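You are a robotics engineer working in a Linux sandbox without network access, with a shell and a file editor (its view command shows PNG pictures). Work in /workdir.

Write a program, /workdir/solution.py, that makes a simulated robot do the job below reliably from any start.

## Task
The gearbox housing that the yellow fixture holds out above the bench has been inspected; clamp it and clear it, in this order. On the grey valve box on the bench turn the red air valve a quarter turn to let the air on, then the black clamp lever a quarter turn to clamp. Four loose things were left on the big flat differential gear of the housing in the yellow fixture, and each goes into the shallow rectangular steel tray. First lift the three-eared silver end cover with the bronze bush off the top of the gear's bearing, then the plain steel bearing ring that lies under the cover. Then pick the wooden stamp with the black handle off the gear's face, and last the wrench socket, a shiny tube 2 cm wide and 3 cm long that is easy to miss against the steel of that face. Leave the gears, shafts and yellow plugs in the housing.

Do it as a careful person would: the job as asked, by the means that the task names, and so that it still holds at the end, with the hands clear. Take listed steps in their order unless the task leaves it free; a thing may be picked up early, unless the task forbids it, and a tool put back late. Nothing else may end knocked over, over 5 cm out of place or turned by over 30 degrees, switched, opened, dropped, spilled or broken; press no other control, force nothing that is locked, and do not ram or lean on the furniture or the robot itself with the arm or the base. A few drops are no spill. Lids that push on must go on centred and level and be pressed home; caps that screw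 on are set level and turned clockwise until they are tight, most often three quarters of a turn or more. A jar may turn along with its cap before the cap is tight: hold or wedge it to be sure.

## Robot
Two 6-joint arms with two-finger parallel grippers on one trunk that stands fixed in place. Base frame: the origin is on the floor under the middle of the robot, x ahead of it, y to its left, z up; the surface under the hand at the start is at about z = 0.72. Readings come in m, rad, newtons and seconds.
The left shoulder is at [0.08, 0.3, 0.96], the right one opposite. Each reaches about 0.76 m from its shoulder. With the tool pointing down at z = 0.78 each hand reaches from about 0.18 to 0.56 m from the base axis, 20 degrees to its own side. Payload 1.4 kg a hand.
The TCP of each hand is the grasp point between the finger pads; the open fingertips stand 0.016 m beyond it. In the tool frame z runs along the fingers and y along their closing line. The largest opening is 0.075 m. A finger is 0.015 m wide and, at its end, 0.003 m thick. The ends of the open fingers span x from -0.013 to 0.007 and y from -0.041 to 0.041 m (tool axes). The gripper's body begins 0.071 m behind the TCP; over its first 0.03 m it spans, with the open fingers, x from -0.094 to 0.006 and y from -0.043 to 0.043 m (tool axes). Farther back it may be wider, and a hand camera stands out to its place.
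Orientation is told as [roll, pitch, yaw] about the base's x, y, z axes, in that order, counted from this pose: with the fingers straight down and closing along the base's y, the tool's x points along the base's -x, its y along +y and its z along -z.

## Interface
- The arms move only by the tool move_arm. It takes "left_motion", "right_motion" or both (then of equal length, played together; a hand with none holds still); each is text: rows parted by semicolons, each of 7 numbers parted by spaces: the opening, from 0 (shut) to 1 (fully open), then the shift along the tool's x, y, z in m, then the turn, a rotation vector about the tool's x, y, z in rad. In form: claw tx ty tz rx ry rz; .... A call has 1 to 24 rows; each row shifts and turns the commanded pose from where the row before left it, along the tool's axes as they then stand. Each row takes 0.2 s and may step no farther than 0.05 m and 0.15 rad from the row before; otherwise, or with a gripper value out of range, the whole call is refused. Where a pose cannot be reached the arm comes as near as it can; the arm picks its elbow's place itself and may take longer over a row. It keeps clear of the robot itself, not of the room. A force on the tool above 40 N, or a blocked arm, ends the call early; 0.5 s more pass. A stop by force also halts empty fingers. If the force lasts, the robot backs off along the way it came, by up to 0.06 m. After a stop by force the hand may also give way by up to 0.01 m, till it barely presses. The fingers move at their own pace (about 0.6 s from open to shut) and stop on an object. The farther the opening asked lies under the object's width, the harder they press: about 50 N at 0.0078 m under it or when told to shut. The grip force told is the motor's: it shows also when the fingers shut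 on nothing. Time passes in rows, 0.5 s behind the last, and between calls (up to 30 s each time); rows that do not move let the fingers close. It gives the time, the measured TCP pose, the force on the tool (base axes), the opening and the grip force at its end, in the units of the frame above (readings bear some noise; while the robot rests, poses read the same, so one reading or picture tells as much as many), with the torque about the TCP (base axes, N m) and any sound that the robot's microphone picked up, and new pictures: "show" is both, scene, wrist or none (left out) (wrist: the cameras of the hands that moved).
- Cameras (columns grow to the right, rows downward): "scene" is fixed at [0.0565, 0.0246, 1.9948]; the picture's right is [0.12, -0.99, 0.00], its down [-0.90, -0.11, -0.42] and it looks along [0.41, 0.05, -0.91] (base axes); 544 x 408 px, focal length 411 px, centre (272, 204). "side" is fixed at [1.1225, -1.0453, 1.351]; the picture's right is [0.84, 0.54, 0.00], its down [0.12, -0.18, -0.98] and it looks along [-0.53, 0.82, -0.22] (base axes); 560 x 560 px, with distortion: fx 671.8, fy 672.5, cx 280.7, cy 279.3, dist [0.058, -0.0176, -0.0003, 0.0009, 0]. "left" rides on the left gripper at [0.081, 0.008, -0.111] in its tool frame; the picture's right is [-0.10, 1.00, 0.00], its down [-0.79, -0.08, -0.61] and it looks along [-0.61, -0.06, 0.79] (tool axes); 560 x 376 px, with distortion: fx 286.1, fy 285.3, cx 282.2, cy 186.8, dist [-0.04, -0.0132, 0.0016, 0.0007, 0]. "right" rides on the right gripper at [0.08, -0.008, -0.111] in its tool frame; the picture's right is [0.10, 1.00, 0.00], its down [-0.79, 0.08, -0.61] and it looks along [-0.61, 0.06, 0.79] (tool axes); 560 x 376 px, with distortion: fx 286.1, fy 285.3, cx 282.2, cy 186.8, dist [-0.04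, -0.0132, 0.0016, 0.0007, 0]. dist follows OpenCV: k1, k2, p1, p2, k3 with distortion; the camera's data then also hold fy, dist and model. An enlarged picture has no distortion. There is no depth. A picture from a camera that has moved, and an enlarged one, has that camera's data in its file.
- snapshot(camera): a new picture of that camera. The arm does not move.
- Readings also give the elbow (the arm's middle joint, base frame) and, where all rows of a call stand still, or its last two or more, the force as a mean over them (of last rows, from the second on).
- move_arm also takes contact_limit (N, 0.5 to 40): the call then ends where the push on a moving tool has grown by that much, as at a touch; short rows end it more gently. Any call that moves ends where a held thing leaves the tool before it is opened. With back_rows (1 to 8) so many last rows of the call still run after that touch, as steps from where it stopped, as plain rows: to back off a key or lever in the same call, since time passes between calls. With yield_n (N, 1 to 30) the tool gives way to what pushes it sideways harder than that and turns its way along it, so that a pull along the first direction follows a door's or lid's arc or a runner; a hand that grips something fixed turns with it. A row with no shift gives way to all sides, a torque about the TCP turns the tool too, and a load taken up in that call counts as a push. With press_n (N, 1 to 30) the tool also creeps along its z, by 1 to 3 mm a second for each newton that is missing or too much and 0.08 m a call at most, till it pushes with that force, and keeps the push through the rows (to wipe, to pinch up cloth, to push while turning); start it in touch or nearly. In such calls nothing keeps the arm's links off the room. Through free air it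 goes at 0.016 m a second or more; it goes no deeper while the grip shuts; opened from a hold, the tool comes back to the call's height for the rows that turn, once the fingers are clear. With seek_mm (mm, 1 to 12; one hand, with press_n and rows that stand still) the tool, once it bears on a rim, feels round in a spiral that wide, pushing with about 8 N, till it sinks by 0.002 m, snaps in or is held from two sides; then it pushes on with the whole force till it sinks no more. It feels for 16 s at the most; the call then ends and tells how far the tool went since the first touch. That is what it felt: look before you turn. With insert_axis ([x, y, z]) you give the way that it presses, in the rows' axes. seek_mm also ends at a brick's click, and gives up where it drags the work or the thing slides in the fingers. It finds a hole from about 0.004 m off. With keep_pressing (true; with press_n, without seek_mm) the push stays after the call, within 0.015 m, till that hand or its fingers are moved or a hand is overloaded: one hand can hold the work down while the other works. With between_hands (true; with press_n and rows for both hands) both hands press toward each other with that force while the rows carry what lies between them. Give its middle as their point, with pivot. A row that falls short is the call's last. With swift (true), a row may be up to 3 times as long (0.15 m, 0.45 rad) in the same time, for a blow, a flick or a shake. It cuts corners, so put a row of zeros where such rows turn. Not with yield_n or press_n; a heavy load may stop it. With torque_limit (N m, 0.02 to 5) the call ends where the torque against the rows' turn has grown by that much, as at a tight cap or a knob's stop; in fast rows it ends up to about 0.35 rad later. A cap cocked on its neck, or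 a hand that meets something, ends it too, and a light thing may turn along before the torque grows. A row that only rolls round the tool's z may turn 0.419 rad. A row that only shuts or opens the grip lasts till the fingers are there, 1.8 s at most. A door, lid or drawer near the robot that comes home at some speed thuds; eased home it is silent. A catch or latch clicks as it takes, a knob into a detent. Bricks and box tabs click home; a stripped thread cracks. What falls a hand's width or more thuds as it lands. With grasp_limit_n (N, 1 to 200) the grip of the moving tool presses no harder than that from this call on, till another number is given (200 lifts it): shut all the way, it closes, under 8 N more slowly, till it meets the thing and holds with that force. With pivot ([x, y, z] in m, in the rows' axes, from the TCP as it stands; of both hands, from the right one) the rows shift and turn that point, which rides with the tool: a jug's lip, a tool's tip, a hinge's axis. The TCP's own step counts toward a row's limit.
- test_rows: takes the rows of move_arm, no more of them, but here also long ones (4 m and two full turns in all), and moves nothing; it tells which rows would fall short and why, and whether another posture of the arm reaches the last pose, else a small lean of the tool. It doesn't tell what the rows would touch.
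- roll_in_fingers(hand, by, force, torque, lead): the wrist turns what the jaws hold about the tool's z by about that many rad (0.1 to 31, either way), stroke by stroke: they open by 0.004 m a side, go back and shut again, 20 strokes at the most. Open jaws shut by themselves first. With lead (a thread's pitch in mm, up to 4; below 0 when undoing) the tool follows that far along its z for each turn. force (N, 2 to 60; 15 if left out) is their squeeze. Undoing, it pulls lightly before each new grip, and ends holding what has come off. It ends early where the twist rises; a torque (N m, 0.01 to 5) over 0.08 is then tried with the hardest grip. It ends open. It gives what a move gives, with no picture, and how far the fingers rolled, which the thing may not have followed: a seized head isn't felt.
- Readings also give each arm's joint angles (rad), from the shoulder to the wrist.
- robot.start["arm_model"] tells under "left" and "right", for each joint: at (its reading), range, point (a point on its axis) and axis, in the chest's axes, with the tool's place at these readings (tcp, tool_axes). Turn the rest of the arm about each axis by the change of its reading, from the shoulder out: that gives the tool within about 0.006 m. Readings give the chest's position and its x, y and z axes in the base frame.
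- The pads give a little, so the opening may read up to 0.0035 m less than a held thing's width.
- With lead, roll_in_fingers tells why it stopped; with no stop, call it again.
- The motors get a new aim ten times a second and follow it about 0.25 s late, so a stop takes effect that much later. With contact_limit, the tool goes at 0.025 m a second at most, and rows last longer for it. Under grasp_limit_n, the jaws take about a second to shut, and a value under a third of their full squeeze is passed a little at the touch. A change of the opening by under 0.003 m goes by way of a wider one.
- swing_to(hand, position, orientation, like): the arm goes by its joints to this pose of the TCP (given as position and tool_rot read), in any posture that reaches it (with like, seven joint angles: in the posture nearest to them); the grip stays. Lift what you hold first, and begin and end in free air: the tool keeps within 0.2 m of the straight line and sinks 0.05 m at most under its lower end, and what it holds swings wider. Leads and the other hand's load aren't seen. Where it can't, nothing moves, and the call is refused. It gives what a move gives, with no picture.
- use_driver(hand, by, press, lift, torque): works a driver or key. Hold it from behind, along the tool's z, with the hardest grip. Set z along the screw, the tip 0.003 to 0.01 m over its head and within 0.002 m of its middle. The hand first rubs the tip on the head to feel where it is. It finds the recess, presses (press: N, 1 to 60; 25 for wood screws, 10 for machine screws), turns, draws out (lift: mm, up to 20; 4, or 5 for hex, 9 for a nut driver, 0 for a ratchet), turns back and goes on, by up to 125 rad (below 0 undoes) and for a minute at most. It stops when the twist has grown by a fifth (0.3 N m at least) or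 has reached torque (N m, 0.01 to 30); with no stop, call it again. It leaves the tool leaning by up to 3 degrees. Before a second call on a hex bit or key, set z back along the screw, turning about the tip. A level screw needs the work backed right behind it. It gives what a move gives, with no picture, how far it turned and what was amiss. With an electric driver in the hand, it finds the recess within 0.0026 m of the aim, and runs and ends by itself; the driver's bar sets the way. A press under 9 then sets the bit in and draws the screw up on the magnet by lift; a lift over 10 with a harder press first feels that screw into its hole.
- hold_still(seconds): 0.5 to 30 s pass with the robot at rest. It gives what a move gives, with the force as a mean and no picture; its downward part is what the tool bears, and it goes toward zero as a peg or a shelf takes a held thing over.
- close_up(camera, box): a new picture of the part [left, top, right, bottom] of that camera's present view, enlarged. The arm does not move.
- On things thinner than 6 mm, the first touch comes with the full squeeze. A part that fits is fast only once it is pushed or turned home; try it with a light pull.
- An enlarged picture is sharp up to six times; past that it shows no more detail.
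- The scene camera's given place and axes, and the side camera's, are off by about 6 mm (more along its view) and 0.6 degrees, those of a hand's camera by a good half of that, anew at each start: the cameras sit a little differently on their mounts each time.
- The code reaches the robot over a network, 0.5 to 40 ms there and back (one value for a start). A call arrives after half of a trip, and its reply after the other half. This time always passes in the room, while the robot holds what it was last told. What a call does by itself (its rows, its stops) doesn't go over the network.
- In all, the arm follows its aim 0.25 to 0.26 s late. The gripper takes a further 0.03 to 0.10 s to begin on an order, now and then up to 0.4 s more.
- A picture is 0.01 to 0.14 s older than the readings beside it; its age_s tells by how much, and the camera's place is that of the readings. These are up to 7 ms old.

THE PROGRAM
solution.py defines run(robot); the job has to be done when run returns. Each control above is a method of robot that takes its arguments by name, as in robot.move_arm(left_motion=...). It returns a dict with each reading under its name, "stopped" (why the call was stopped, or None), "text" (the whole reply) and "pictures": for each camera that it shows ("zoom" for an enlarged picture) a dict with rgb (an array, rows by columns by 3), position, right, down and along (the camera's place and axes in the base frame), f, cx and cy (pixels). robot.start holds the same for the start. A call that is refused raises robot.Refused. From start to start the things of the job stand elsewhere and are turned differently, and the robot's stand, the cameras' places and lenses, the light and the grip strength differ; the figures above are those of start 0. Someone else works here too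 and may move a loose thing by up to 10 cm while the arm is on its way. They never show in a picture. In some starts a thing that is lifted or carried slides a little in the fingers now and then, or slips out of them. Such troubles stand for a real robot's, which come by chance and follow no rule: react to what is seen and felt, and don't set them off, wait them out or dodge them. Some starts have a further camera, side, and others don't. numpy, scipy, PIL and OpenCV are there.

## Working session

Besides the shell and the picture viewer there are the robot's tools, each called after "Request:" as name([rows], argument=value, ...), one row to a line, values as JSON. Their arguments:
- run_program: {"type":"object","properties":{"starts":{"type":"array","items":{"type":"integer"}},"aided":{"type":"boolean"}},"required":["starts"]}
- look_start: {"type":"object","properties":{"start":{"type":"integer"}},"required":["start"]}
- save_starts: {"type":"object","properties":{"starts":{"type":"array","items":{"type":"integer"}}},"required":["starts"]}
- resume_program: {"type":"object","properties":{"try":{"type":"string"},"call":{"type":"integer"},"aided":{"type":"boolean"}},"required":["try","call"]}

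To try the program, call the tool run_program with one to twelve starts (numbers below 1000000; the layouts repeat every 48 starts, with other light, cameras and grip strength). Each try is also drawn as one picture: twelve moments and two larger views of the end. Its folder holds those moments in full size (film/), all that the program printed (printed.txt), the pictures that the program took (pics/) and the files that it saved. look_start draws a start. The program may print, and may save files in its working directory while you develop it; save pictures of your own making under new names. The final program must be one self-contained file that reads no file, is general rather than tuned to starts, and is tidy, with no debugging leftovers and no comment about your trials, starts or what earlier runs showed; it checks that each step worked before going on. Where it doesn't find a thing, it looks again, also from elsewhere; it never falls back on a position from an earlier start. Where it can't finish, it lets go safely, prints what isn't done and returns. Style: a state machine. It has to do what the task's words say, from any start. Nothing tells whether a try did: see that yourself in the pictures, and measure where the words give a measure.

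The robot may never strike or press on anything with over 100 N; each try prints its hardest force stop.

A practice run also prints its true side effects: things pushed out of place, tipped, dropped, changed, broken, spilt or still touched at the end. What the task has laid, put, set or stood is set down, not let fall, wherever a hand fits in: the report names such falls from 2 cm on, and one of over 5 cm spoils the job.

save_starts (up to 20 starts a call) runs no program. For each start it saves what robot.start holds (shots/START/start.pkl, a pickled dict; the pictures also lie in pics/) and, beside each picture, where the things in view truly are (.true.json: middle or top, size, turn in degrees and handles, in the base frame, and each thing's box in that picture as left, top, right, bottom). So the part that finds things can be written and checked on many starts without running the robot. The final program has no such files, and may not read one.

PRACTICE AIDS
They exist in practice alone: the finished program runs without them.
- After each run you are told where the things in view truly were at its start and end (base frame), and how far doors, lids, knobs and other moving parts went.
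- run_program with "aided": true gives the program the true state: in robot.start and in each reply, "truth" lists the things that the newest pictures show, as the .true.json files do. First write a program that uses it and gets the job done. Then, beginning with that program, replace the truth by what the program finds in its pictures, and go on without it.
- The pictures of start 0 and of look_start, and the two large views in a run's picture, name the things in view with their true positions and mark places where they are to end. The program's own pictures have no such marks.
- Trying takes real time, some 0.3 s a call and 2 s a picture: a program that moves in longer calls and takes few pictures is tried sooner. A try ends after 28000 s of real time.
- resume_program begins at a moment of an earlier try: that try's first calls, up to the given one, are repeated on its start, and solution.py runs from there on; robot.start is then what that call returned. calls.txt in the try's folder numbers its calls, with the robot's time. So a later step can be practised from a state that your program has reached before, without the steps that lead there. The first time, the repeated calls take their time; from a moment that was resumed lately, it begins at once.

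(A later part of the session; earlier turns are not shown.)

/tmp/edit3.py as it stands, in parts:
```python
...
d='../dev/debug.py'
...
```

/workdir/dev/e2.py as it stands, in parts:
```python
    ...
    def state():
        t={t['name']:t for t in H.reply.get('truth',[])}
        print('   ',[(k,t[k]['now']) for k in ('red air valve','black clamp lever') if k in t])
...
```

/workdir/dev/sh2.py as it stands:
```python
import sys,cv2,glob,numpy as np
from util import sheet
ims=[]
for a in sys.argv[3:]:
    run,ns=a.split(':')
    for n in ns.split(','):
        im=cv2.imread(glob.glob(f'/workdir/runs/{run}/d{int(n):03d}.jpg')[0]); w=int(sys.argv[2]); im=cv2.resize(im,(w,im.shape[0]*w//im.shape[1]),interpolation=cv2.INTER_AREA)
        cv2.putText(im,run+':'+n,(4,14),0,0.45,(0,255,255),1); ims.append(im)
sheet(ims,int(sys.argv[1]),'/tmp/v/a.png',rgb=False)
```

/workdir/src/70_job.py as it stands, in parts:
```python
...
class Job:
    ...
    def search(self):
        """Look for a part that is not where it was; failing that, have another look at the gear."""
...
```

Request:
run_program(starts=[3043,11,13,17,22,8], aided=true)

```text
start 3043: the program ran to its end; ended at 221 s after 108 calls; force stops 0; side effects: none; picture: runs/059_start3043/film.png
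truly, at the start (base frame, m): red air valve middle [0.343, -0.548, 0.794], turned to 0.0 degrees (shut 0.0, open 90.0); black clamp lever middle [0.276, -0.637, 0.794], turned to 90.0 degrees (shut 0.0, open 90.0); bearing end cover middle [0.655, -0.307, 1.227], turned -135.0 degrees; steel drip tray middle [0.247, -0.301, 0.732], turned -41.0 degrees; bearing outer ring middle [0.654, -0.303, 1.209], turned -135.0 degrees; inspection stamp middle [0.577, -0.282, 1.195], turned -104.0 degrees; socket middle [0.64, -0.23, 1.175], turned -135.0 degrees; plugs drawer middle [0.259, -0.358, 0.597], slid to 0.0 (shut 0.0, open 0.36); taper roller bearing middle [0.481, -0.382, 0.735], turned -45.0 degrees; short-pinion output shaft middle [0.59, 0.365, 1.314], turned -95.0 degrees; gearbox housing middle [0.676, 0.366, 1.294], turned -112.0 degrees; input shaft middle [0.656, 0.277, 1.357], turned -61.0 degrees
truly, at the end (base frame, m): red air valve middle [0.343, -0.548, 0.794], turned to 0.0 degrees (shut 0.0, open 90.0); black clamp lever middle [0.276, -0.637, 0.794], turned to 90.0 degrees (shut 0.0, open 90.0); bearing end cover middle [0.287, -0.286, 0.734], turned -52.0 degrees; steel drip tray middle [0.247, -0.301, 0.732], turned -41.0 degrees; bearing outer ring middle [0.618, -0.301, 1.223], turned -129.0 degrees; inspection stamp middle [0.577, -0.282, 1.195], turned -104.0 degrees; socket middle [0.64, -0.23, 1.175], turned -135.0 degrees; short-pinion output shaft middle [0.59, 0.365, 1.314], turned -95.0 degrees; gearbox housing middle [0.676, 0.366, 1.294], turned -112.0 degrees; input shaft middle [0.656, 0.277, 1.357], turned -61.0 degrees
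truly, parts that move: red air valve turns from 0 (shut) to 90 (open) degrees: 0 at the start, 0 to 0 on the way, 0 at the end; black clamp lever turns from 0 (shut) to 90 (open) degrees: 90 at the start, 90 to 90 on the way, 90 at the end; plugs drawer slides from 0 (shut) to 360 (open) mm: 0 at the start, 0 to 0 on the way, 0 at the end; bronze bush slides from 0 (shut) to 11 (open) mm: 0 at the start, 0 to 0 on the way, 0 at the end; yellow clamp jaw slides from -3 (shut) to 40 (open) mm: 0.7 at the start, 0.7 to 0.7 on the way, 0.7 at the end
DROP bearing ring 43
Setback: dropped.
Not done: the bearing ring, the stamp, the socket.
[219.5] END real 353

start 11: the program ran to its end; ended at 272 s after 134 calls; force stops 0; side effects: none; picture: runs/059_start11/film.png
truly, at the start (base frame, m): red air valve middle [0.58, -0.096, 0.794], turned to 0.0 degrees (shut 0.0, open 90.0); black clamp lever middle [0.596, -0.205, 0.794], turned to 90.0 degrees (shut 0.0, open 90.0); bearing end cover middle [0.63, 0.296, 1.227], turned -90.0 degrees; steel drip tray middle [0.361, -0.131, 0.732], turned 41.0 degrees; bearing outer ring middle [0.627, 0.299, 1.209], turned -90.0 degrees; inspection stamp middle [0.558, 0.258, 1.195], turned -59.0 degrees; socket middle [0.565, 0.34, 1.175], turned -90.0 degrees; taper roller bearing middle [0.56, 0.28, 0.735], turned -60.0 degrees; taper roller bearing middle [0.56, 0.36, 0.735], turned -90.0 degrees; taper roller bearing middle [0.56, 0.2, 0.735], turned -30.0 degrees; taper roller bearing middle [0.56, 0.12, 0.735], turned 0.0 degrees; blue parts tray middle [0.61, 0.24, 0.729], turned -90.0 degrees; bolts drawer middle [0.386, -0.52, 0.597], slid to 0.0 (shut 0.0, open 0.36); gauge power key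 middle [0.628, -0.58, 0.855], slid to -0.0 (shut 0.0, open 0.002); gauge plunger middle [0.64, -0.58, 0.801], slid to -0.0 (shut 0.0, open 0.037); differential gear middle [0.627, 0.299, 1.111], turned -39.0 degrees
truly, at the end (base frame, m): red air valve middle [0.58, -0.096, 0.794], turned to 0.0 degrees (shut 0.0, open 90.0); black clamp lever middle [0.596, -0.205, 0.794], turned to 90.0 degrees (shut 0.0, open 90.0); bearing end cover middle [0.377, -0.183, 0.734], turned -144.0 degrees; steel drip tray middle [0.361, -0.131, 0.732], turned 41.0 degrees; bearing outer ring middle [0.316, -0.11, 0.732], turned 163.0 degrees; inspection stamp middle [0.369, 0.12, 0.74], turned 62.0 degrees; socket middle [0.566, 0.342, 1.175], turned -88.0 degrees; differential gear middle [0.627, 0.299, 1.111], turned -39.0 degrees; taper roller bearing middle [0.56, 0.28, 0.735], turned -60.0 degrees; taper roller bearing middle [0.56, 0.36, 0.735], turned -90.0 degrees; taper roller bearing middle [0.56, 0.2, 0.735], turned -30.0 degrees; short-pinion output shaft middle [0.682, 0.185, 1.082], turned -22.0 degrees; taper roller bearing middle [0.56, 0.12, 0.735], turned 0.0 degrees; blue parts tray middle [0.61, 0.24, 0.729], turned -90.0 degrees; gauge power key middle [0.628, -0.58, 0.855], slid to -0.0 (shut 0.0, open 0.002); gearbox housing middle [0.706, 0.268, 1.061], turned -39.0 degrees
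truly, parts that move: red air valve turns from 0 (shut) to 90 (open) degrees: 0 at the start, 0 to 0 on the way, 0 at the end; black clamp lever turns from 0 (shut) to 90 (open) degrees: 90 at the start, 90 to 90 on the way, 90 at the end; bolts drawer slides from 0 (shut) to 360 (open) mm: 0 at the start, 0 to 0 on the way, 0 at the end; gauge power key slides from 0 (shut) to 2 (open) mm: -0 at the start, -0 to -0 on the way, -0 at the end; gauge plunger slides from 0 (shut) to 37 (open) mm: -0 at the start, -0 to -0 on the way, -0 at the end; gauge lifting lever turns from 0 (shut) to 60 (open) degrees: -0 at the start, -0 to -0 on the way, -0 at the end; bronze bush slides from 0 (shut) to 11 (open) mm: 0 at the start, 0 to 0 on the way, 0 at the end; plugs drawer slides from 0 (shut) to 360 (open) mm: 0 at the start, 0 to 0 on the way, 0 at the end
DROP bearing ring 33
Setback: dropped.
RECOVERED
Not done: the stamp, the socket.
[271.5] END real 402

start 13: the program ran to its end; ended at 343 s after 178 calls; force stops 0; side effects: none; picture: runs/059_start13/film.png
truly, at the start (base frame, m): red air valve middle [0.58, -0.096, 0.794], turned to 0.0 degrees (shut 0.0, open 90.0); black clamp lever middle [0.596, -0.205, 0.794], turned to 90.0 degrees (shut 0.0, open 90.0); bearing end cover middle [0.63, 0.296, 1.227], turned -90.0 degrees; steel drip tray middle [0.349, 0.079, 0.732], turned 150.0 degrees; bearing outer ring middle [0.627, 0.299, 1.209], turned -90.0 degrees; inspection stamp middle [0.558, 0.258, 1.195], turned -59.0 degrees; socket middle [0.565, 0.34, 1.175], turned -90.0 degrees; taper roller bearing middle [0.56, 0.28, 0.735], turned -60.0 degrees; taper roller bearing middle [0.56, 0.36, 0.735], turned -90.0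 degrees; taper roller bearing middle [0.56, 0.2, 0.735], turned -30.0 degrees; taper roller bearing middle [0.56, 0.12, 0.735], turned 0.0 degrees; blue parts tray middle [0.61, 0.24, 0.729], turned -90.0 degrees; bolts drawer middle [0.386, -0.52, 0.597], slid to 0.0 (shut 0.0, open 0.36); gauge power key middle [0.628, -0.58, 0.855], slid to -0.0 (shut 0.0, open 0.002); gauge plunger middle [0.64, -0.58, 0.801], slid to -0.0 (shut 0.0, open 0.037); differential gear middle [0.627, 0.299, 1.111], turned -39.0 degrees
truly, at the end (base frame, m): red air valve middle [0.58, -0.096, 0.794], turned to 0.0 degrees (shut 0.0, open 90.0); black clamp lever middle [0.596, -0.205, 0.794], turned to 90.0 degrees (shut 0.0, open 90.0); bearing end cover middle [0.348, 0.033, 0.734], turned -142.0 degrees; steel drip tray middle [0.349, 0.079, 0.732], turned 150.0 degrees; bearing outer ring middle [0.637, 0.327, 1.199], turned -56.0 degrees; inspection stamp middle [0.558, 0.258, 1.195], turned -59.0 degrees; socket middle [0.564, 0.339, 1.175], turned -90.0 degrees; differential gear middle [0.627, 0.299, 1.111], turned -39.0 degrees; short-pinion output shaft middle [0.682, 0.185, 1.082], turned -22.0 degrees; wide-gear output shaft middle [0.758, 0.311, 1.079], turned -5.0 degrees; bolts drawer middle [0.386, -0.52, 0.597], slid to 0.0 (shut 0.0, open 0.36); yellow dust plug middle [0.743, 0.103, 1.151], turned -66.0 degrees; gearbox housing middle [0.706, 0.268, 1.061], turned -39.0 degrees; gauge lifting lever middle [0.645, -0.624, 0.858], turned to -0.0 degrees (shut 0.0, open 60.0); gauge plunger middle [0.64, -0.58, 0.801], slid to -0.0 (shut 0.0, open 0.037); input shaft middle [0.786, 0.223, 1.125], turned 12.0 degrees
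truly, parts that move: red air valve turns from 0 (shut) to 90 (open) degrees: 0 at the start, 0 to 0 on the way, 0 at the end; black clamp lever turns from 0 (shut) to 90 (open) degrees: 90 at the start, 90 to 90 on the way, 90 at the end; bolts drawer slides from 0 (shut) to 360 (open) mm: 0 at the start, 0 to 0 on the way, 0 at the end; gauge power key slides from 0 (shut) to 2 (open) mm: -0 at the start, -0 to -0 on the way, -0 at the end; gauge plunger slides from 0 (shut) to 37 (open) mm: -0 at the start, -0 to -0 on the way, -0 at the end; gauge lifting lever turns from 0 (shut) to 60 (open) degrees: -0 at the start, -0 to -0 on the way, -0 at the end; bronze bush slides from 0 (shut) to 11 (open) mm: 0 at the start, 0 to 0 on the way, 0 at the end; plugs drawer slides from 0 (shut) to 360 (open) mm: 0 at the start, 0 to 0 on the way, 0 at the end
DROP bearing ring 35
Setback: dropped.
Setback: the fingers did not get the bearing ring.
Setback: there is no room to take up the bearing ring.
Setback: there is no room to take up the bearing ring.
Setback: there is no room to take up the bearing ring.
Not done: the bearing ring, the stamp, the socket.
[343.4] END real 510

start 17: the program ran to its end; ended at 263 s after 128 calls; force stops 0; side effects: none; picture: runs/059_start17/film.png
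truly, at the start (base frame, m): red air valve middle [0.58, -0.146, 0.794], turned to 0.0 degrees (shut 0.0, open 90.0); black clamp lever middle [0.596, -0.255, 0.794], turned to 90.0 degrees (shut 0.0, open 90.0); bearing end cover middle [0.63, 0.246, 1.227], turned -90.0 degrees; steel drip tray middle [0.334, -0.069, 0.732], turned 166.0 degrees; bearing outer ring middle [0.627, 0.249, 1.209], turned -90.0 degrees; inspection stamp middle [0.558, 0.208, 1.195], turned -59.0 degrees; socket middle [0.565, 0.29, 1.175], turned -90.0 degrees; taper roller bearing middle [0.56, 0.31, 0.735], turned -90.0 degrees; taper roller bearing middle [0.56, 0.23, 0.735], turned -60.0 degrees; taper roller bearing middle [0.56, 0.15, 0.735], turned -30.0 degrees; blue parts tray middle [0.61, 0.19, 0.729], turned -90.0 degrees; plugs drawer middle [0.386, -0.07, 0.597], slid to 0.0 (shut 0.0, open 0.36); taper roller bearing middle [0.56, 0.07, 0.735], turned 0.0 degrees; differential gear middle [0.627, 0.249, 1.111], turned -39.0 degrees; gauge plunger middle [0.64, -0.63, 0.801], slid to -0.0 (shut 0.0, open 0.037); gauge lifting lever middle [0.645, -0.674, 0.858], turned to -0.0 degrees (shut 0.0, open 60.0)
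truly, at the end (base frame, m): red air valve middle [0.58, -0.146, 0.794], turned to 0.0 degrees (shut 0.0, open 90.0); black clamp lever middle [0.596, -0.255, 0.794], turned to 90.0 degrees (shut 0.0, open 90.0); bearing end cover middle [0.342, -0.117, 0.734], turned -138.0 degrees; steel drip tray middle [0.334, -0.069, 0.732], turned 166.0 degrees; bearing outer ring middle [0.311, -0.019, 0.732], turned -172.0 degrees; inspection stamp middle [0.558, 0.208, 1.195], turned -59.0 degrees; socket middle [0.564, 0.29, 1.175], turned -90.0 degrees; differential gear middle [0.627, 0.249, 1.111], turned -39.0 degrees; taper roller bearing middle [0.56, 0.23, 0.735], turned -60.0 degrees; taper roller bearing middle [0.56, 0.31, 0.735], turned -90.0 degrees; taper roller bearing middle [0.56, 0.15, 0.735], turned -30.0 degrees; short-pinion output shaft middle [0.682, 0.135, 1.082], turned -22.0 degrees; blue parts tray middle [0.61, 0.19, 0.729], turned -90.0 degrees; taper roller bearing middle [0.56, 0.07, 0.735], turned 0.0 degrees; gearbox housing middle [0.706, 0.218, 1.061], turned -39.0 degrees; bolts drawer middle [0.386, -0.57, 0.597], slid to 0.0 (shut 0.0, open 0.36)
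truly, parts that move: red air valve turns from 0 (shut) to 90 (open) degrees: 0 at the start, 0 to 0 on the way, 0 at the end; black clamp lever turns from 0 (shut) to 90 (open) degrees: 90 at the start, 90 to 90 on the way, 90 at the end; plugs drawer slides from 0 (shut) to 360 (open) mm: 0 at the start, 0 to 0 on the way, 0 at the end; gauge plunger slides from 0 (shut) to 37 (open) mm: -0 at the start, -0 to -0 on the way, -0 at the end; gauge lifting lever turns from 0 (shut) to 60 (open) degrees: -0 at the start, -0 to -0 on the way, -0 at the end; bronze bush slides from 0 (shut) to 11 (open) mm: 0 at the start, 0 to 0 on the way, 0 at the end; bolts drawer slides from 0 (shut) to 360 (open) mm: 0 at the start, 0 to 0 on the way, 0 at the end; yellow clamp jaw slides from -3 (shut) to 40 (open) mm: 0.7 at the start, 0.7 to 0.7 on the way, 0.7 at the end
DROP bearing ring 23
Setback: dropped.
RECOVERED
Not done: the stamp, the socket.
[263.1] END real 392

start 22: the program ran to its end; ended at 82 s after 42 calls; force stops 0; side effects: none; picture: runs/059_start22/film.png
truly, at the start (base frame, m): red air valve middle [0.63, -0.146, 0.794], turned to 0.0 degrees (shut 0.0, open 90.0); black clamp lever middle [0.646, -0.255, 0.794], turned to 90.0 degrees (shut 0.0, open 90.0); bearing end cover middle [0.68, 0.246, 1.227], turned -90.0 degrees; steel drip tray middle [0.427, -0.175, 0.732], turned 147.0 degrees; bearing outer ring middle [0.677, 0.249, 1.209], turned -90.0 degrees; inspection stamp middle [0.608, 0.208, 1.195], turned -59.0 degrees; socket middle [0.615, 0.29, 1.175], turned -90.0 degrees; taper roller bearing middle [0.61, 0.31, 0.735], turned -90.0 degrees; taper roller bearing middle [0.61, 0.23, 0.735], turned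 -60.0 degrees; taper roller bearing middle [0.61, 0.15, 0.735], turned -30.0 degrees; blue parts tray middle [0.66, 0.19, 0.729], turned -90.0 degrees; taper roller bearing middle [0.61, 0.07, 0.735], turned 0.0 degrees; differential gear middle [0.677, 0.249, 1.111], turned -39.0 degrees; plugs drawer middle [0.436, -0.07, 0.597], slid to 0.0 (shut 0.0, open 0.36); bolts drawer middle [0.436, -0.57, 0.597], slid to 0.0 (shut 0.0, open 0.36); short-pinion output shaft middle [0.732, 0.135, 1.082], turned -22.0 degrees
truly, at the end (base frame, m): red air valve middle [0.63, -0.146, 0.794], turned to 0.0 degrees (shut 0.0, open 90.0); black clamp lever middle [0.646, -0.255, 0.794], turned to 90.0 degrees (shut 0.0, open 90.0); bearing end cover middle [0.68, 0.246, 1.227], turned -90.0 degrees; steel drip tray middle [0.427, -0.175, 0.732], turned 147.0 degrees; bearing outer ring middle [0.677, 0.249, 1.209], turned -90.0 degrees; inspection stamp middle [0.608, 0.208, 1.195], turned -59.0 degrees; socket middle [0.615, 0.29, 1.175], turned -90.0 degrees; bolts drawer middle [0.436, -0.57, 0.597], slid to 0.0 (shut 0.0, open 0.36)
truly, parts that move: red air valve turns from 0 (shut) to 90 (open) degrees: 0 at the start, 0 to 0 on the way, 0 at the end; black clamp lever turns from 0 (shut) to 90 (open) degrees: 90 at the start, 90 to 90 on the way, 90 at the end; plugs drawer slides from 0 (shut) to 360 (open) mm: 0 at the start, 0 to 0 on the way, 0 at the end; bolts drawer slides from 0 (shut) to 360 (open) mm: 0 at the start, 0 to 0 on the way, 0 at the end; bronze bush slides from 0 (shut) to 11 (open) mm: 0 at the start, 0 to 0 on the way, 0 at the end
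Not done: the end cover, the bearing ring, the stamp, the socket.
[ 80.9] END real 160

start 8: the program ran to its end; ended at 504 s after 247 calls; force stops 0; side effects: stamp on the floor; picture: runs/059_start8/film.png
truly, at the start (base frame, m): red air valve middle [0.53, -0.146, 0.794], turned to 0.0 degrees (shut 0.0, open 90.0); black clamp lever middle [0.546, -0.255, 0.794], turned to 90.0 degrees (shut 0.0, open 90.0); bearing end cover middle [0.58, 0.246, 1.227], turned -90.0 degrees; steel drip tray middle [0.307, -0.179, 0.732], turned -163.0 degrees; bearing outer ring middle [0.577, 0.249, 1.209], turned -90.0 degrees; inspection stamp middle [0.508, 0.208, 1.195], turned -59.0 degrees; socket middle [0.515, 0.29, 1.175], turned -90.0 degrees; taper roller bearing middle [0.51, 0.31, 0.735], turned -90.0 degrees; taper roller bearing middle [0.51, 0.23, 0.735], turned -60.0 degrees; taper roller bearing middle [0.51, 0.15, 0.735], turned -30.0 degrees; blue parts tray middle [0.56, 0.19, 0.729], turned -90.0 degrees; taper roller bearing middle [0.51, 0.07, 0.735], turned 0.0 degrees; differential gear middle [0.577, 0.249, 1.111], turned -39.0 degrees; plugs drawer middle [0.336, -0.07, 0.597], slid to 0.0 (shut 0.0, open 0.36); gauge plunger middle [0.59, -0.63, 0.801], slid to -0.0 (shut 0.0, open 0.037); bolts drawer middle [0.336, -0.57, 0.597], slid to 0.0 (shut 0.0, open 0.36)
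truly, at the end (base frame, m): red air valve middle [0.53, -0.146, 0.794], turned to 0.0 degrees (shut 0.0, open 90.0); black clamp lever middle [0.546, -0.255, 0.794], turned to 90.0 degrees (shut 0.0, open 90.0); bearing end cover middle [0.338, -0.211, 0.734], turned -150.0 degrees; steel drip tray middle [0.307, -0.179, 0.732], turned -162.0 degrees; bearing outer ring middle [0.251, -0.16, 0.732], turned 138.0 degrees; inspection stamp middle [-0.443, 1.401, 0.02], turned -85.0 degrees; socket middle [0.532, 0.31, 1.175], turned -87.0 degrees; taper roller bearing middle [0.51, 0.31, 0.735], turned -90.0 degrees; taper roller bearing middle [0.51, 0.23, 0.735], turned -60.0 degrees; differential gear middle [0.577, 0.249, 1.111], turned -39.0 degrees; taper roller bearing middle [0.51, 0.15, 0.735], turned -30.0 degrees; blue parts tray middle [0.56, 0.19, 0.729], turned -90.0 degrees; taper roller bearing middle [0.51, 0.07, 0.735], turned 0.0 degrees; short-pinion output shaft middle [0.632, 0.135, 1.082], turned -22.0 degrees; gauge lifting lever middle [0.595, -0.674, 0.858], turned to -0.0 degrees (shut 0.0, open 60.0); gauge plunger middle [0.59, -0.63, 0.801], slid to -0.0 (shut 0.0, open 0.037)
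truly, parts that move: red air valve turns from 0 (shut) to 90 (open) degrees: 0 at the start, 0 to 0 on the way, 0 at the end; black clamp lever turns from 0 (shut) to 90 (open) degrees: 90 at the start, 90 to 90 on the way, 90 at the end; plugs drawer slides from 0 (shut) to 360 (open) mm: 0 at the start, 0 to 0 on the way, 0 at the end; gauge plunger slides from 0 (shut) to 37 (open) mm: -0 at the start, -0 to -0 on the way, -0 at the end; bolts drawer slides from 0 (shut) to 360 (open) mm: 0 at the start, 0 to 0 on the way, 0 at the end; gauge lifting lever turns from 0 (shut) to 60 (open) degrees: -0 at the start, -0 to -0 on the way, -0 at the end; bronze bush slides from 0 (shut) to 11 (open) mm: 0 at the start, 0 to 0 on the way, 0 at the end; yellow clamp jaw slides from -3 (shut) to 40 (open) mm: 0.7 at the start, 0.7 to 0.7 on the way, 0.7 at the end
Setback: the left hand does not recognise what is before it.
DROP bearing ring 26
Setback: dropped.
Setback: the fingers did not get the bearing ring.
Setback: the way is beyond the reach of the left arm.
Setback: the way is beyond the reach of the left arm.
Setback: the way is beyond the reach of the left arm.
RECOVERED
Not done: the stamp, the socket.
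[504.0] END real 740
```

```bash
cd /workdir/runs; cut -c1-200 059_start22/log.txt | grep -v "TRUTH" | head -90; grep TRUTH 059_start22/log.txt | head
```

```text
[  0.0] STATE survey end cover real 1
[  0.0]   seek other4 [] at [ 892.2 -573.3  775. ] yaw -37 moved [10.8 14.5  0. ] e 0.11 t 0.54
[  0.0]   seek other4 [] at [ 627.3 -137.   775. ] yaw 0 moved [ 1.8 18.1  0. ] e 0.66 t 0.94
[  0.0]   seek other4 [] at [1298.3 -118.   775. ] yaw -97 moved [17.7 -0.7  0. ] e 0.10 t 0.59
[  0.0]   seek other4 [] at [1348.3 -589.8  775. ] yaw -94 moved [32.6 -7.3  0. ] e 0.09 t 0.33
[  0.0]   seek other4 [1] at [ 626.9 -136.5  775. ] yaw 0 moved [-0.4  0.5  0. ] e 0.69 t 0.99
[  0.0]   seek other7 [] at [ 682.7  247.  1161. ] yaw 0 moved [ 82.7 247.    0. ] e 0.28 t 0.75
[  0.0]   seek other7 [2] at [ 679.2  247.4 1161. ] yaw 0 moved [-3.5  0.4  0. ] e 0.34 t 0.63
[  0.0]   seek bearing end cover [3] at [ 682.1  245.6 1217. ] yaw -15 moved [ 2.9 -1.8  0. ] e 0.34 t 0.62
[  0.0]   seek other33 [4] at [ 677.3  249.9 1161. ] yaw 0 moved [-1.9  2.5  0. ] e 0.68 t 0.00
[  0.0]   seek steel drip tray [] at [ 422.4 -181.1  720. ] yaw -33 moved [   2.4 -181.1    0. ] e 0.84 t 0.00
[  0.0]   seek steel drip tray [5] at [ 422.8 -180.3  720. ] yaw -33 moved [0.4 0.8 0. ] e 0.71 t 0.00
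[  0.0] STATE leave_levers end cover real 16
[ 10.2]   move [ 272.9 -529.7  979.9] dip 80 miss [-1.4 -1.6  2. ] lag [-1.4 -1.6  2. ] w 74.8 elbow 1.644
[ 10.2] STATE view_bench end cover real 18
[ 14.0]   move [ 450.   267.5 1270. ] dip 30 miss [ 0.7  0.9 -0.5] lag [ 0.7  0.9 -0.5] w 75.0 elbow 0.712
[ 16.0]   move [ 384.3   86.8 1270. ] dip 30 miss [-1.2 -3.5 -0.4] lag [-0.5 -2.6 -0.9] w 75.0 elbow 0.71
[ 17.8]   move [ 265.7  -21.7 1270. ] dip 30 miss [-1.1 -1.5 -0.3] lag [-1.6 -4.1 -1.2] w 75.0 elbow 0.744
[ 17.8] STATE meet_tray end cover real 25
[ 25.9]   move [ 340.4 -123.7  880. ] dip 76 miss [-1.7  2.2 -0.3] lag [-3.3 -1.9 -1.5] w 75.0 elbow 0.688
[ 25.9]   register tray 6 e 0.48 off [ 4.  13.7 -1.6] [-1.6  3.8 -0.3] change [ 4.  13.7 -1.6] [-1.6  3.8 -0.3] q [-0.7  0.2  0.1  3.8 -0.   0.1] [ 8.5 -3.5  1.1]
[ 25.9]   seek steel drip tray [] at [ 422.8 -180.8  720. ] yaw -33 moved [-0.  -0.4  0. ] e 0.62 t 0.00
[ 25.9] STATE view_gear end cover real 35
[ 33.4]   move [ 450.   267.5 1270. ] dip 30 miss [3.8 1.  2.4] lag [ 0.8 -0.9  0.8] w 45.3 elbow 0.745
[ 33.4]   seek bearing end cover [7] at [ 682.8  245.7 1217. ] yaw -14 moved [0.7 0.1 0. ] e 0.36 t 0.62
[ 33.4]   seek bearing end cover [8] at [ 682.8  245.7 1217. ] yaw -14 moved [0.7 0.1 0. ] e 0.36 t 0.62
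[ 33.4]   seek inspection stamp [9] at [ 610.1  207.9 1161. ] yaw -59 moved [-69.  -39.4   0. ] e 0.51 t 0.75
[ 33.4]   seek inspection stamp [10] at [ 610.1  207.9 1161. ] yaw -60 moved [-0.  0.  0.] e 0.52 t 0.75
[ 33.4]   register gear 11 e 0.37 off [  6.1  -1.2 -14.4] [-0.2  3.4 -0.7] change [  6.1  -1.2 -14.4] [-0.2  3.4 -0.7] q [-0.1  0.8  0.6  2.   0.1  0.6] [ 7.  -1.7  0.5]
[ 33.4]   seek bearing end cover [12] at [ 682.1  245.5 1217. ] yaw -34 moved [-0. -0.  0.] e 0.30 t 0.58
[ 33.4]   seek bearing end cover [13] at [ 682.1  245.5 1217. ] yaw -34 moved [-0. -0.  0.] e 0.30 t 0.58
[ 33.4] STATE search end cover real 59
[ 33.4]   seek steel drip tray [] at [ 422. -181.  720.] yaw -33 moved [-0.8 -0.7  0. ] e 0.85 t 0.00
[ 33.4]   seek steel drip tray [14] at [ 422.9 -180.3  720. ] yaw -33 moved [0.9 0.7 0. ] e 0.71 t 0.00
[ 33.4]   changes 15 0
[ 43.6]   move [ 384.3   86.8 1270. ] dip 30 miss [-0.2 -2.8 -0.3] lag [ 0.5 -3.6  0.5] w 45.3 elbow 0.731
[ 43.6]   seek steel drip tray [] at [ 422.2 -181.2  720. ] yaw -33 moved [-0.7 -0.9  0. ] e 0.86 t 0.00
[ 43.6]   seek steel drip tray [16] at [ 423.  -180.4  720. ] yaw -32 moved [0.8 0.9 0. ] e 0.71 t 0.00
[ 43.6]   changes 17 0
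[ 47.1]   move [ 265.7  -21.7 1270. ] dip 30 miss [-1.5  0.7 -1.1] lag [-1.  -3.  -0.6] w 45.3 elbow 0.738
[ 47.1]   seek steel drip tray [] at [ 422.3 -181.4  720. ] yaw -33 moved [-0.7 -1.   0. ] e 0.85 t 0.00
[ 47.1]   seek steel drip tray [18] at [ 423.  -180.5  720. ] yaw -33 moved [0.7 0.9 0. ] e 0.70 t 0.00
[ 47.1]   changes 19 0
[ 47.1]   recognise bearing end cover 20 spot [ 679.2  247.4 1161. ] foot [ 727.2  267.3 1159. ] tilt 3 e 0.28
[ 47.1] STATE view_gear end cover real 107
[ 71.7]   move [ 450.   267.5 1270. ] dip 30 miss [3.1 5.  0.2] lag [ 2.1  2.  -0.3] w 45.3 elbow 0.744
[ 71.7]   seek inspection stamp [21] at [ 610.   207.9 1161. ] yaw -60 moved [-0.1 -0.1  0. ] e 0.52 t 0.74
[ 71.7]   register gear 22 e 0.43 off [  6.9  -2.  -13.3] [ 0.2  3.9 -0.6] change [ 0.1 -0.7  1.3] [0.3 0.6 0.1] q [-0.1  0.8  0.5  2.6 -0.2  0.5] [ 8.9 -1.7  3.4]
[ 71.7] STATE search end cover real 120
[ 71.7]   seek steel drip tray [] at [ 422.1 -181.3  720. ] yaw -33 moved [-0.9 -0.8  0. ] e 0.85 t 0.00
[ 71.7]   seek steel drip tray [23] at [ 423.  -180.4  720. ] yaw -33 moved [0.8 0.9 0. ] e 0.71 t 0.00
[ 71.7]   changes 24 0
[ 77.5]   move [ 384.3   86.8 1270. ] dip 30 miss [-1.6 -5.5  0.4] lag [ 0.4 -3.5  0.2] w 45.3 elbow 0.794
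[ 77.5]   seek steel drip tray [] at [ 422.2 -181.3  720. ] yaw -33 moved [-0.8 -0.9  0. ] e 0.86 t 0.00
[ 77.5]   seek steel drip tray [25] at [ 423.  -180.4  720. ] yaw -33 moved [0.8 0.9 0. ] e 0.70 t 0.00
[ 77.5]   changes 26 0
[ 80.9]   move [ 265.7  -21.7 1270. ] dip 30 miss [-0.1  1.3  0.2] lag [ 0.3 -2.2  0.4] w 45.3 elbow 0.81
[ 80.9]   seek steel drip tray [] at [ 422.4 -181.4  720. ] yaw -33 moved [-0.6 -0.9  0. ] e 0.86 t 0.00
[ 80.9]   seek steel drip tray [27] at [ 422.8 -180.3  720. ] yaw -33 moved [0.4 1.  0. ] e 0.71 t 0.00
[ 80.9]   changes 28 0
[ 80.9]   recognise bearing end cover 29 spot [ 679.2  247.4 1161. ] foot [ 727.5  268.4 1158.5] tilt 3 e 0.28
[ 80.9] STATE give_up end cover real 160
[ 80.9] END real 160
[  0.0]     TRUTH red air valve [ 630. -146.  794.] None tilt None None
[  0.0]     TRUTH black clamp lever [ 646. -255.  794.] None tilt None None
[  0.0]     TRUTH bearing end cover [ 680.  246. 1227.] -90.0 tilt 0 [1.217, 1.237]
[  0.0]     TRUTH steel drip tray [ 427. -175.  732.] 147.0 tilt 0 [0.72, 0.745]
[  0.0]     TRUTH bearing outer ring [ 677.  249. 1209.] -90.0 tilt 0 [1.201, 1.217]
[  0.0]     TRUTH inspection stamp [ 608.  208. 1195.] -59.0 tilt 0 [1.161, 1.229]
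[  0.0]     TRUTH socket [ 615.  290. 1175.] -90.0 tilt 0 [1.161, 1.189]
```

```bash
cd /workdir/runs; cut -c1-200 059_start8/log.txt | grep -v "TRUTH\|move " | sed -n '1,/TROUBLE/p' | tail -14
```

```text
[  0.0]   seek other4 [] at [1061.2 -118.   775. ] yaw 50 moved [-12.9  20.8   0. ] e 0.17 t 0.44
[  0.0]   seek other4 [] at [1250.8 -588.   775. ] yaw -91 moved [16.2 -5.8  0. ] e 0.12 t 0.15
[  0.0]   seek other4 [1] at [ 534.3 -137.5  775. ] yaw 0 moved [-0.5 -1.3  0. ] e 0.58 t 0.99
[  0.0]   seek other7 [] at [ 579.3  245.8 1161. ] yaw 0 moved [-20.7 245.8   0. ] e 0.36 t 0.44
[  0.0]   seek other7 [2] at [ 578.2  246.3 1161. ] yaw 0 moved [-1.1  0.5  0. ] e 0.37 t 0.39
[  0.0]   seek bearing end cover [3] at [ 581.3  244.6 1217. ] yaw 61 moved [ 3.1 -1.7  0. ] e 0.54 t 0.31
[  0.0]   seek other33 [4] at [ 577.1  247.9 1161. ] yaw 0 moved [-1.1  1.7  0. ] e 0.72 t 0.00
[  0.0]   seek steel drip tray [] at [ 309.4 -187.6  720. ] yaw 18 moved [-110.6 -187.6    0. ] e 0.59 t 0.00
[  0.0]   seek steel drip tray [5] at [ 307.  -187.6  720. ] yaw 18 moved [-2.3 -0.   0. ] e 0.63 t 0.00
[  0.0] STATE leave_levers end cover real 18
[ 10.8] STATE view_bench end cover real 20
[ 18.6] STATE meet_tray end cover real 28
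[ 26.5]   register tray 6 e 0.20 off [0. 0. 0.] [0. 0. 0.] change [0. 0. 0.] [0. 0. 0.] q [0. 0. 0. 0. 0. 0.] [0. 0. 0.]
[ 26.5] TROUBLE the left hand does not recognise what is before it
```

```bash
cd /workdir/dev; export PYTHONPATH=.:$PYTHONPATH; python sh2.py 2 700 059_start22:3,7,11,12 059_start8:6,7; grep -h "seek bearing end cover \[[0-9]*\] .*1217\. \]" ../runs/04[6-9]*/log.txt ../runs/05*/log.txt | awk '{print $(NF-2)}' | sort | uniq -c | tr '\n' ' '; grep "register tray" ../runs/059_start8/log.txt | head -3 | cut -c1-200
```

```text
      2 0.01       2 0.09       2 0.17       2 0.18       1 0.21       1 0.25       2 0.26       5 0.27       2 0.28       3 0.29      11 0.30       8 0.31       8 0.32      13 0.33      12 0.34       9 0.35      11 0.36       7 0.37       8 0.38       9 0.39       7 0.40       5 0.41       8 0.42       3 0.43       5 0.44       3 0.45       2 0.46       6 0.47       4 0.48       4 0.49       3 0.50       3 0.51       4 0.52       5 0.53       9 0.54       6 0.55       3 0.56       1 0.57       7 0.58       5 0.59       4 0.60       7 0.61       5 0.62       5 0.63       6 0.64       1 0.65       3 0.66       3 0.68       5 0.69       3 0.70       4 0.71       5 0.72       3 0.73       6 0.74       8 0.75       3 0.76       1 0.77 [ 26.5]   register tray 6 e 0.20 off [0. 0. 0.] [0. 0. 0.] change [0. 0. 0.] [0. 0. 0.] q [0. 0. 0. 0. 0. 0.] [0. 0. 0.]
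[105.7]   register tray 17 e 0.59 off [ 20.5  29.1 -31.6] [ 0.3  9.3 -2.1] change [ 20.5  29.1 -31.6] [ 0.3  9.3 -2.1] q [-1.9  0.9  0.1  8.3 -1.1  0.7] [23.  -5.8 -1.8]
[123.3]   register tray 18 e 0.57 off [ 21.9  31.7 -16.5] [ 1.1  8.9 -1.9] change [ 3.5 -0.4 -1.6] [ 0.6 -0.5  0.6] q [-1.9  1.   0.5  7.3 -1.6  0.1] [26.7 -3.9 -1.2]
```

View /tmp/v/a.png

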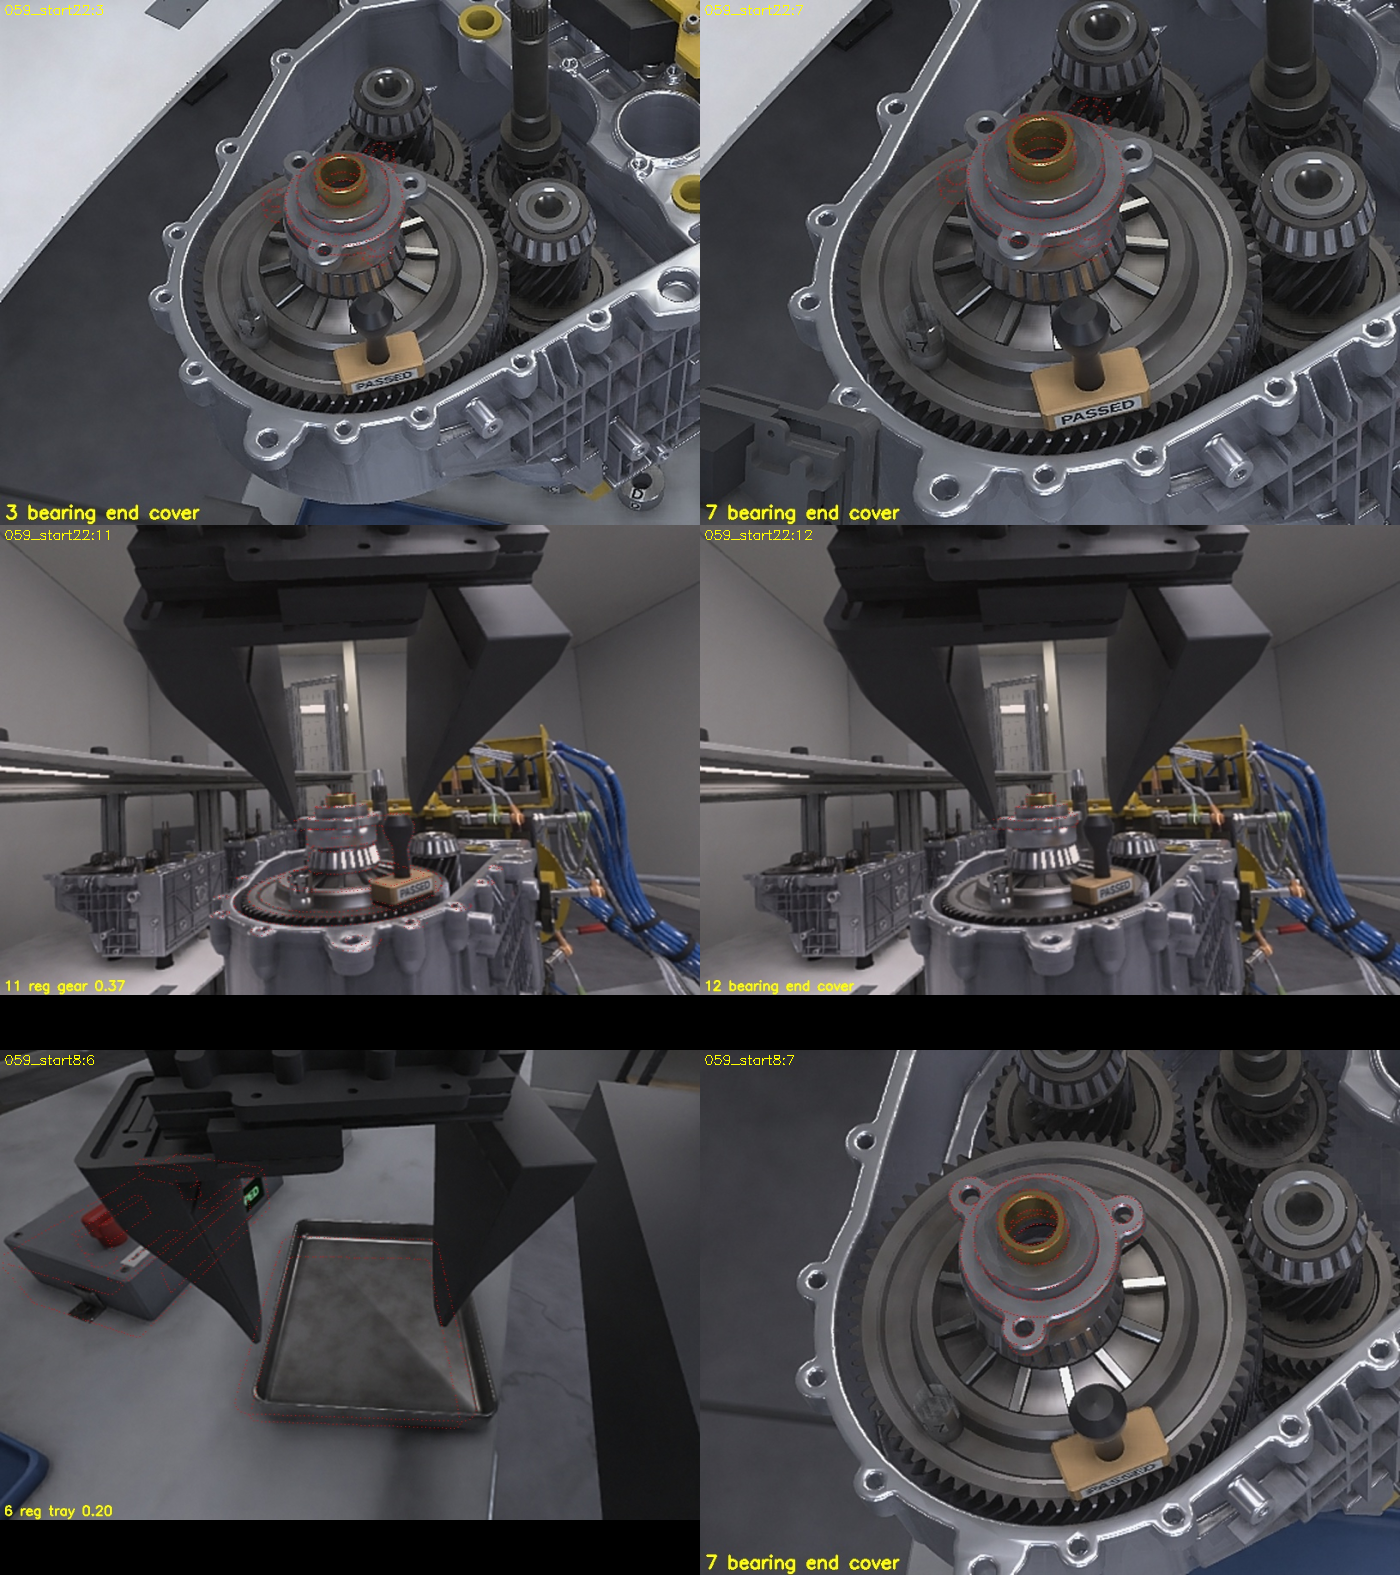

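```bash
cd /workdir/runs; python - <<'E'
import glob,re,collections,numpy as np
D=collections.defaultdict(list); fails=[]
for f in sorted(glob.glob('0*/log.txt')):
    n=int(f[:3])
    if n<44: continue
    L=open(f).read().split('\n'); state=None; seen=set(); sites=set(); first=None
    for l in L:
        m=re.search(r'STATE (\w+) (.*) real',l)
        if m: state=m.groups(); first=set(); afterreg=False; continue
        m=re.search(r'register (\w+) (\d+) e ([\d.]+)',l)
        if m:
            k=('first ' if m[1] not in sites else 'later ')+m[1]; D[k].append((float(m[3]),f[:-8],m[2])); sites.add(m[1]); afterreg=True
        m=re.search(r'seek (bearing end cover|bearing outer ring|inspection stamp) \[(\d+)\].* yaw (-?\d+).* e ([\d.-]+)',l)
        if m and state[0]=='view_gear' and not afterreg and 'DROP' not in '\n'.join(L) and 'left the tool' not in '\n'.join(L):
            D['scene '+m[1]].append((float(m[4]),f[:-8],m[2]))
        m=re.search(r'odd_spot .* ([\d.]+)$',l)
        if m: D['odd'].append((float(m[1]),f[:-8],0))
        m=re.search(r'seek other7 \[2\].* e ([\d.-]+)',l)
        if m: D['gear'].append((float(m[1]),f[:-8],0))
        m=re.search(r'seek other4 \[1\].* e ([\d.-]+)',l)
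        if m: D['box'].append((float(m[1]),f[:-8],0))
        m=re.search(r'seek steel drip tray \[\d+\].* e ([\d.-]+)',l)
        if m: D['tray'].append((float(m[1]),f[:-8],0))
for k,v in D.items():
    v.sort(); print(k,len(v),'median',v[len(v)//2][0],[(a,b[:3]+'_'+b[9:],c) for a,b,c in v[:7]])
E
```

```text
box 78 median 0.64 [(0.52, '051_3012', 0), (0.53, '048_44', 0), (0.53, '051_3015', 0), (0.54, '047_259', 0), (0.55, '049_19', 0), (0.55, '059_3043', 0), (0.56, '044_19', 0)]
gear 78 median 0.4 [(0.26, '051_3011', 0), (0.29, '058_0', 0), (0.3, '048_47', 0), (0.31, '047_259', 0), (0.33, '045_40', 0), (0.33, '046_23', 0), (0.33, '051_3013', 0)]
tray 578 median 0.65 [(0.22, '046_26', 0), (0.23, '059_13', 0), (0.27, '049_19', 0), (0.32, '045_19', 0), (0.32, '049_7', 0), (0.32, '049_7', 0), (0.32, '059_13', 0)]
first gear 78 median 0.38 [(0.27, '056_52', '18'), (0.3, '047_52', '18'), (0.3, '051_3011', '18'), (0.31, '056_3039', '18'), (0.32, '044_19', '9'), (0.32, '045_13', '9'), (0.32, '049_19', '10')]
later gear 1216 median 0.41 [(0.09, '049_13', '60'), (0.1, '049_13', '64'), (0.11, '049_13', '48'), (0.12, '049_13', '52'), (0.12, '049_13', '56'), (0.14, '049_13', '40'), (0.16, '049_13', '68')]
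first tray 78 median 0.43 [(0.2, '059_8', '6'), (0.21, '056_3039', '14'), (0.22, '056_3026', '14'), (0.25, '046_29', '24'), (0.26, '048_39', '18'), (0.31, '049_2', '6'), (0.31, '056_68', '14')]
later tray 615 median 0.49 [(0.14, '044_11', '51'), (0.15, '044_11', '35'), (0.15, '044_11', '86'), (0.16, '044_11', '106'), (0.16, '044_11', '121'), (0.16, '044_11', '125'), (0.16, '044_11', '71')]
odd 263 median 2.49 [(0.19, '045_19', 0), (0.23, '049_19', 0), (0.32, '044_36', 0), (0.6, '044_36', 0), (0.74, '045_19', 0), (0.84, '049_19', 0), (1.73, '046_23', 0)]
first levers 46 median 0.78 [(0.35, '051_3013', '6'), (0.73, '056_3039', '6'), (0.74, '048_47', '6'), (0.74, '051_3009', '6'), (0.75, '048_39', '6'), (0.75, '050_3003', '6'), (0.75, '051_3015', '6')]
later levers 143 median 0.78 [(0.36, '051_3013', '8'), (0.37, '051_3013', '10'), (0.47, '051_3013', '12'), (0.72, '048_47', '8'), (0.73, '056_3009', '8'), (0.73, '056_3039', '8'), (0.74, '046_25', '8')]
scene bearing end cover 37 median 0.61 [(0.36, '059_22', '7'), (0.36, '059_22', '8'), (0.41, '046_23', '14'), (0.47, '051_3013', '19'), (0.47, '056_68', '15'), (0.52, '048_44', '15'), (0.52, '050_3000', '15')]
scene inspection stamp 165 median 0.53 [(0.11, '056_52', '86'), (0.12, '056_52', '70'), (0.13, '056_52', '56'), (0.14, '056_52', '45'), (0.2, '056_52', '87'), (0.2, '056_52', '89'), (0.21, '056_52', '57')]
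scene bearing outer ring 46 median 0.75 [(0.49, '046_31', '36'), (0.51, '046_31', '28'), (0.55, '050_3000', '29'), (0.58, '046_23', '28'), (0.58, '051_3014', '30'), (0.59, '056_93', '37'), (0.6, '056_93', '29')]
```

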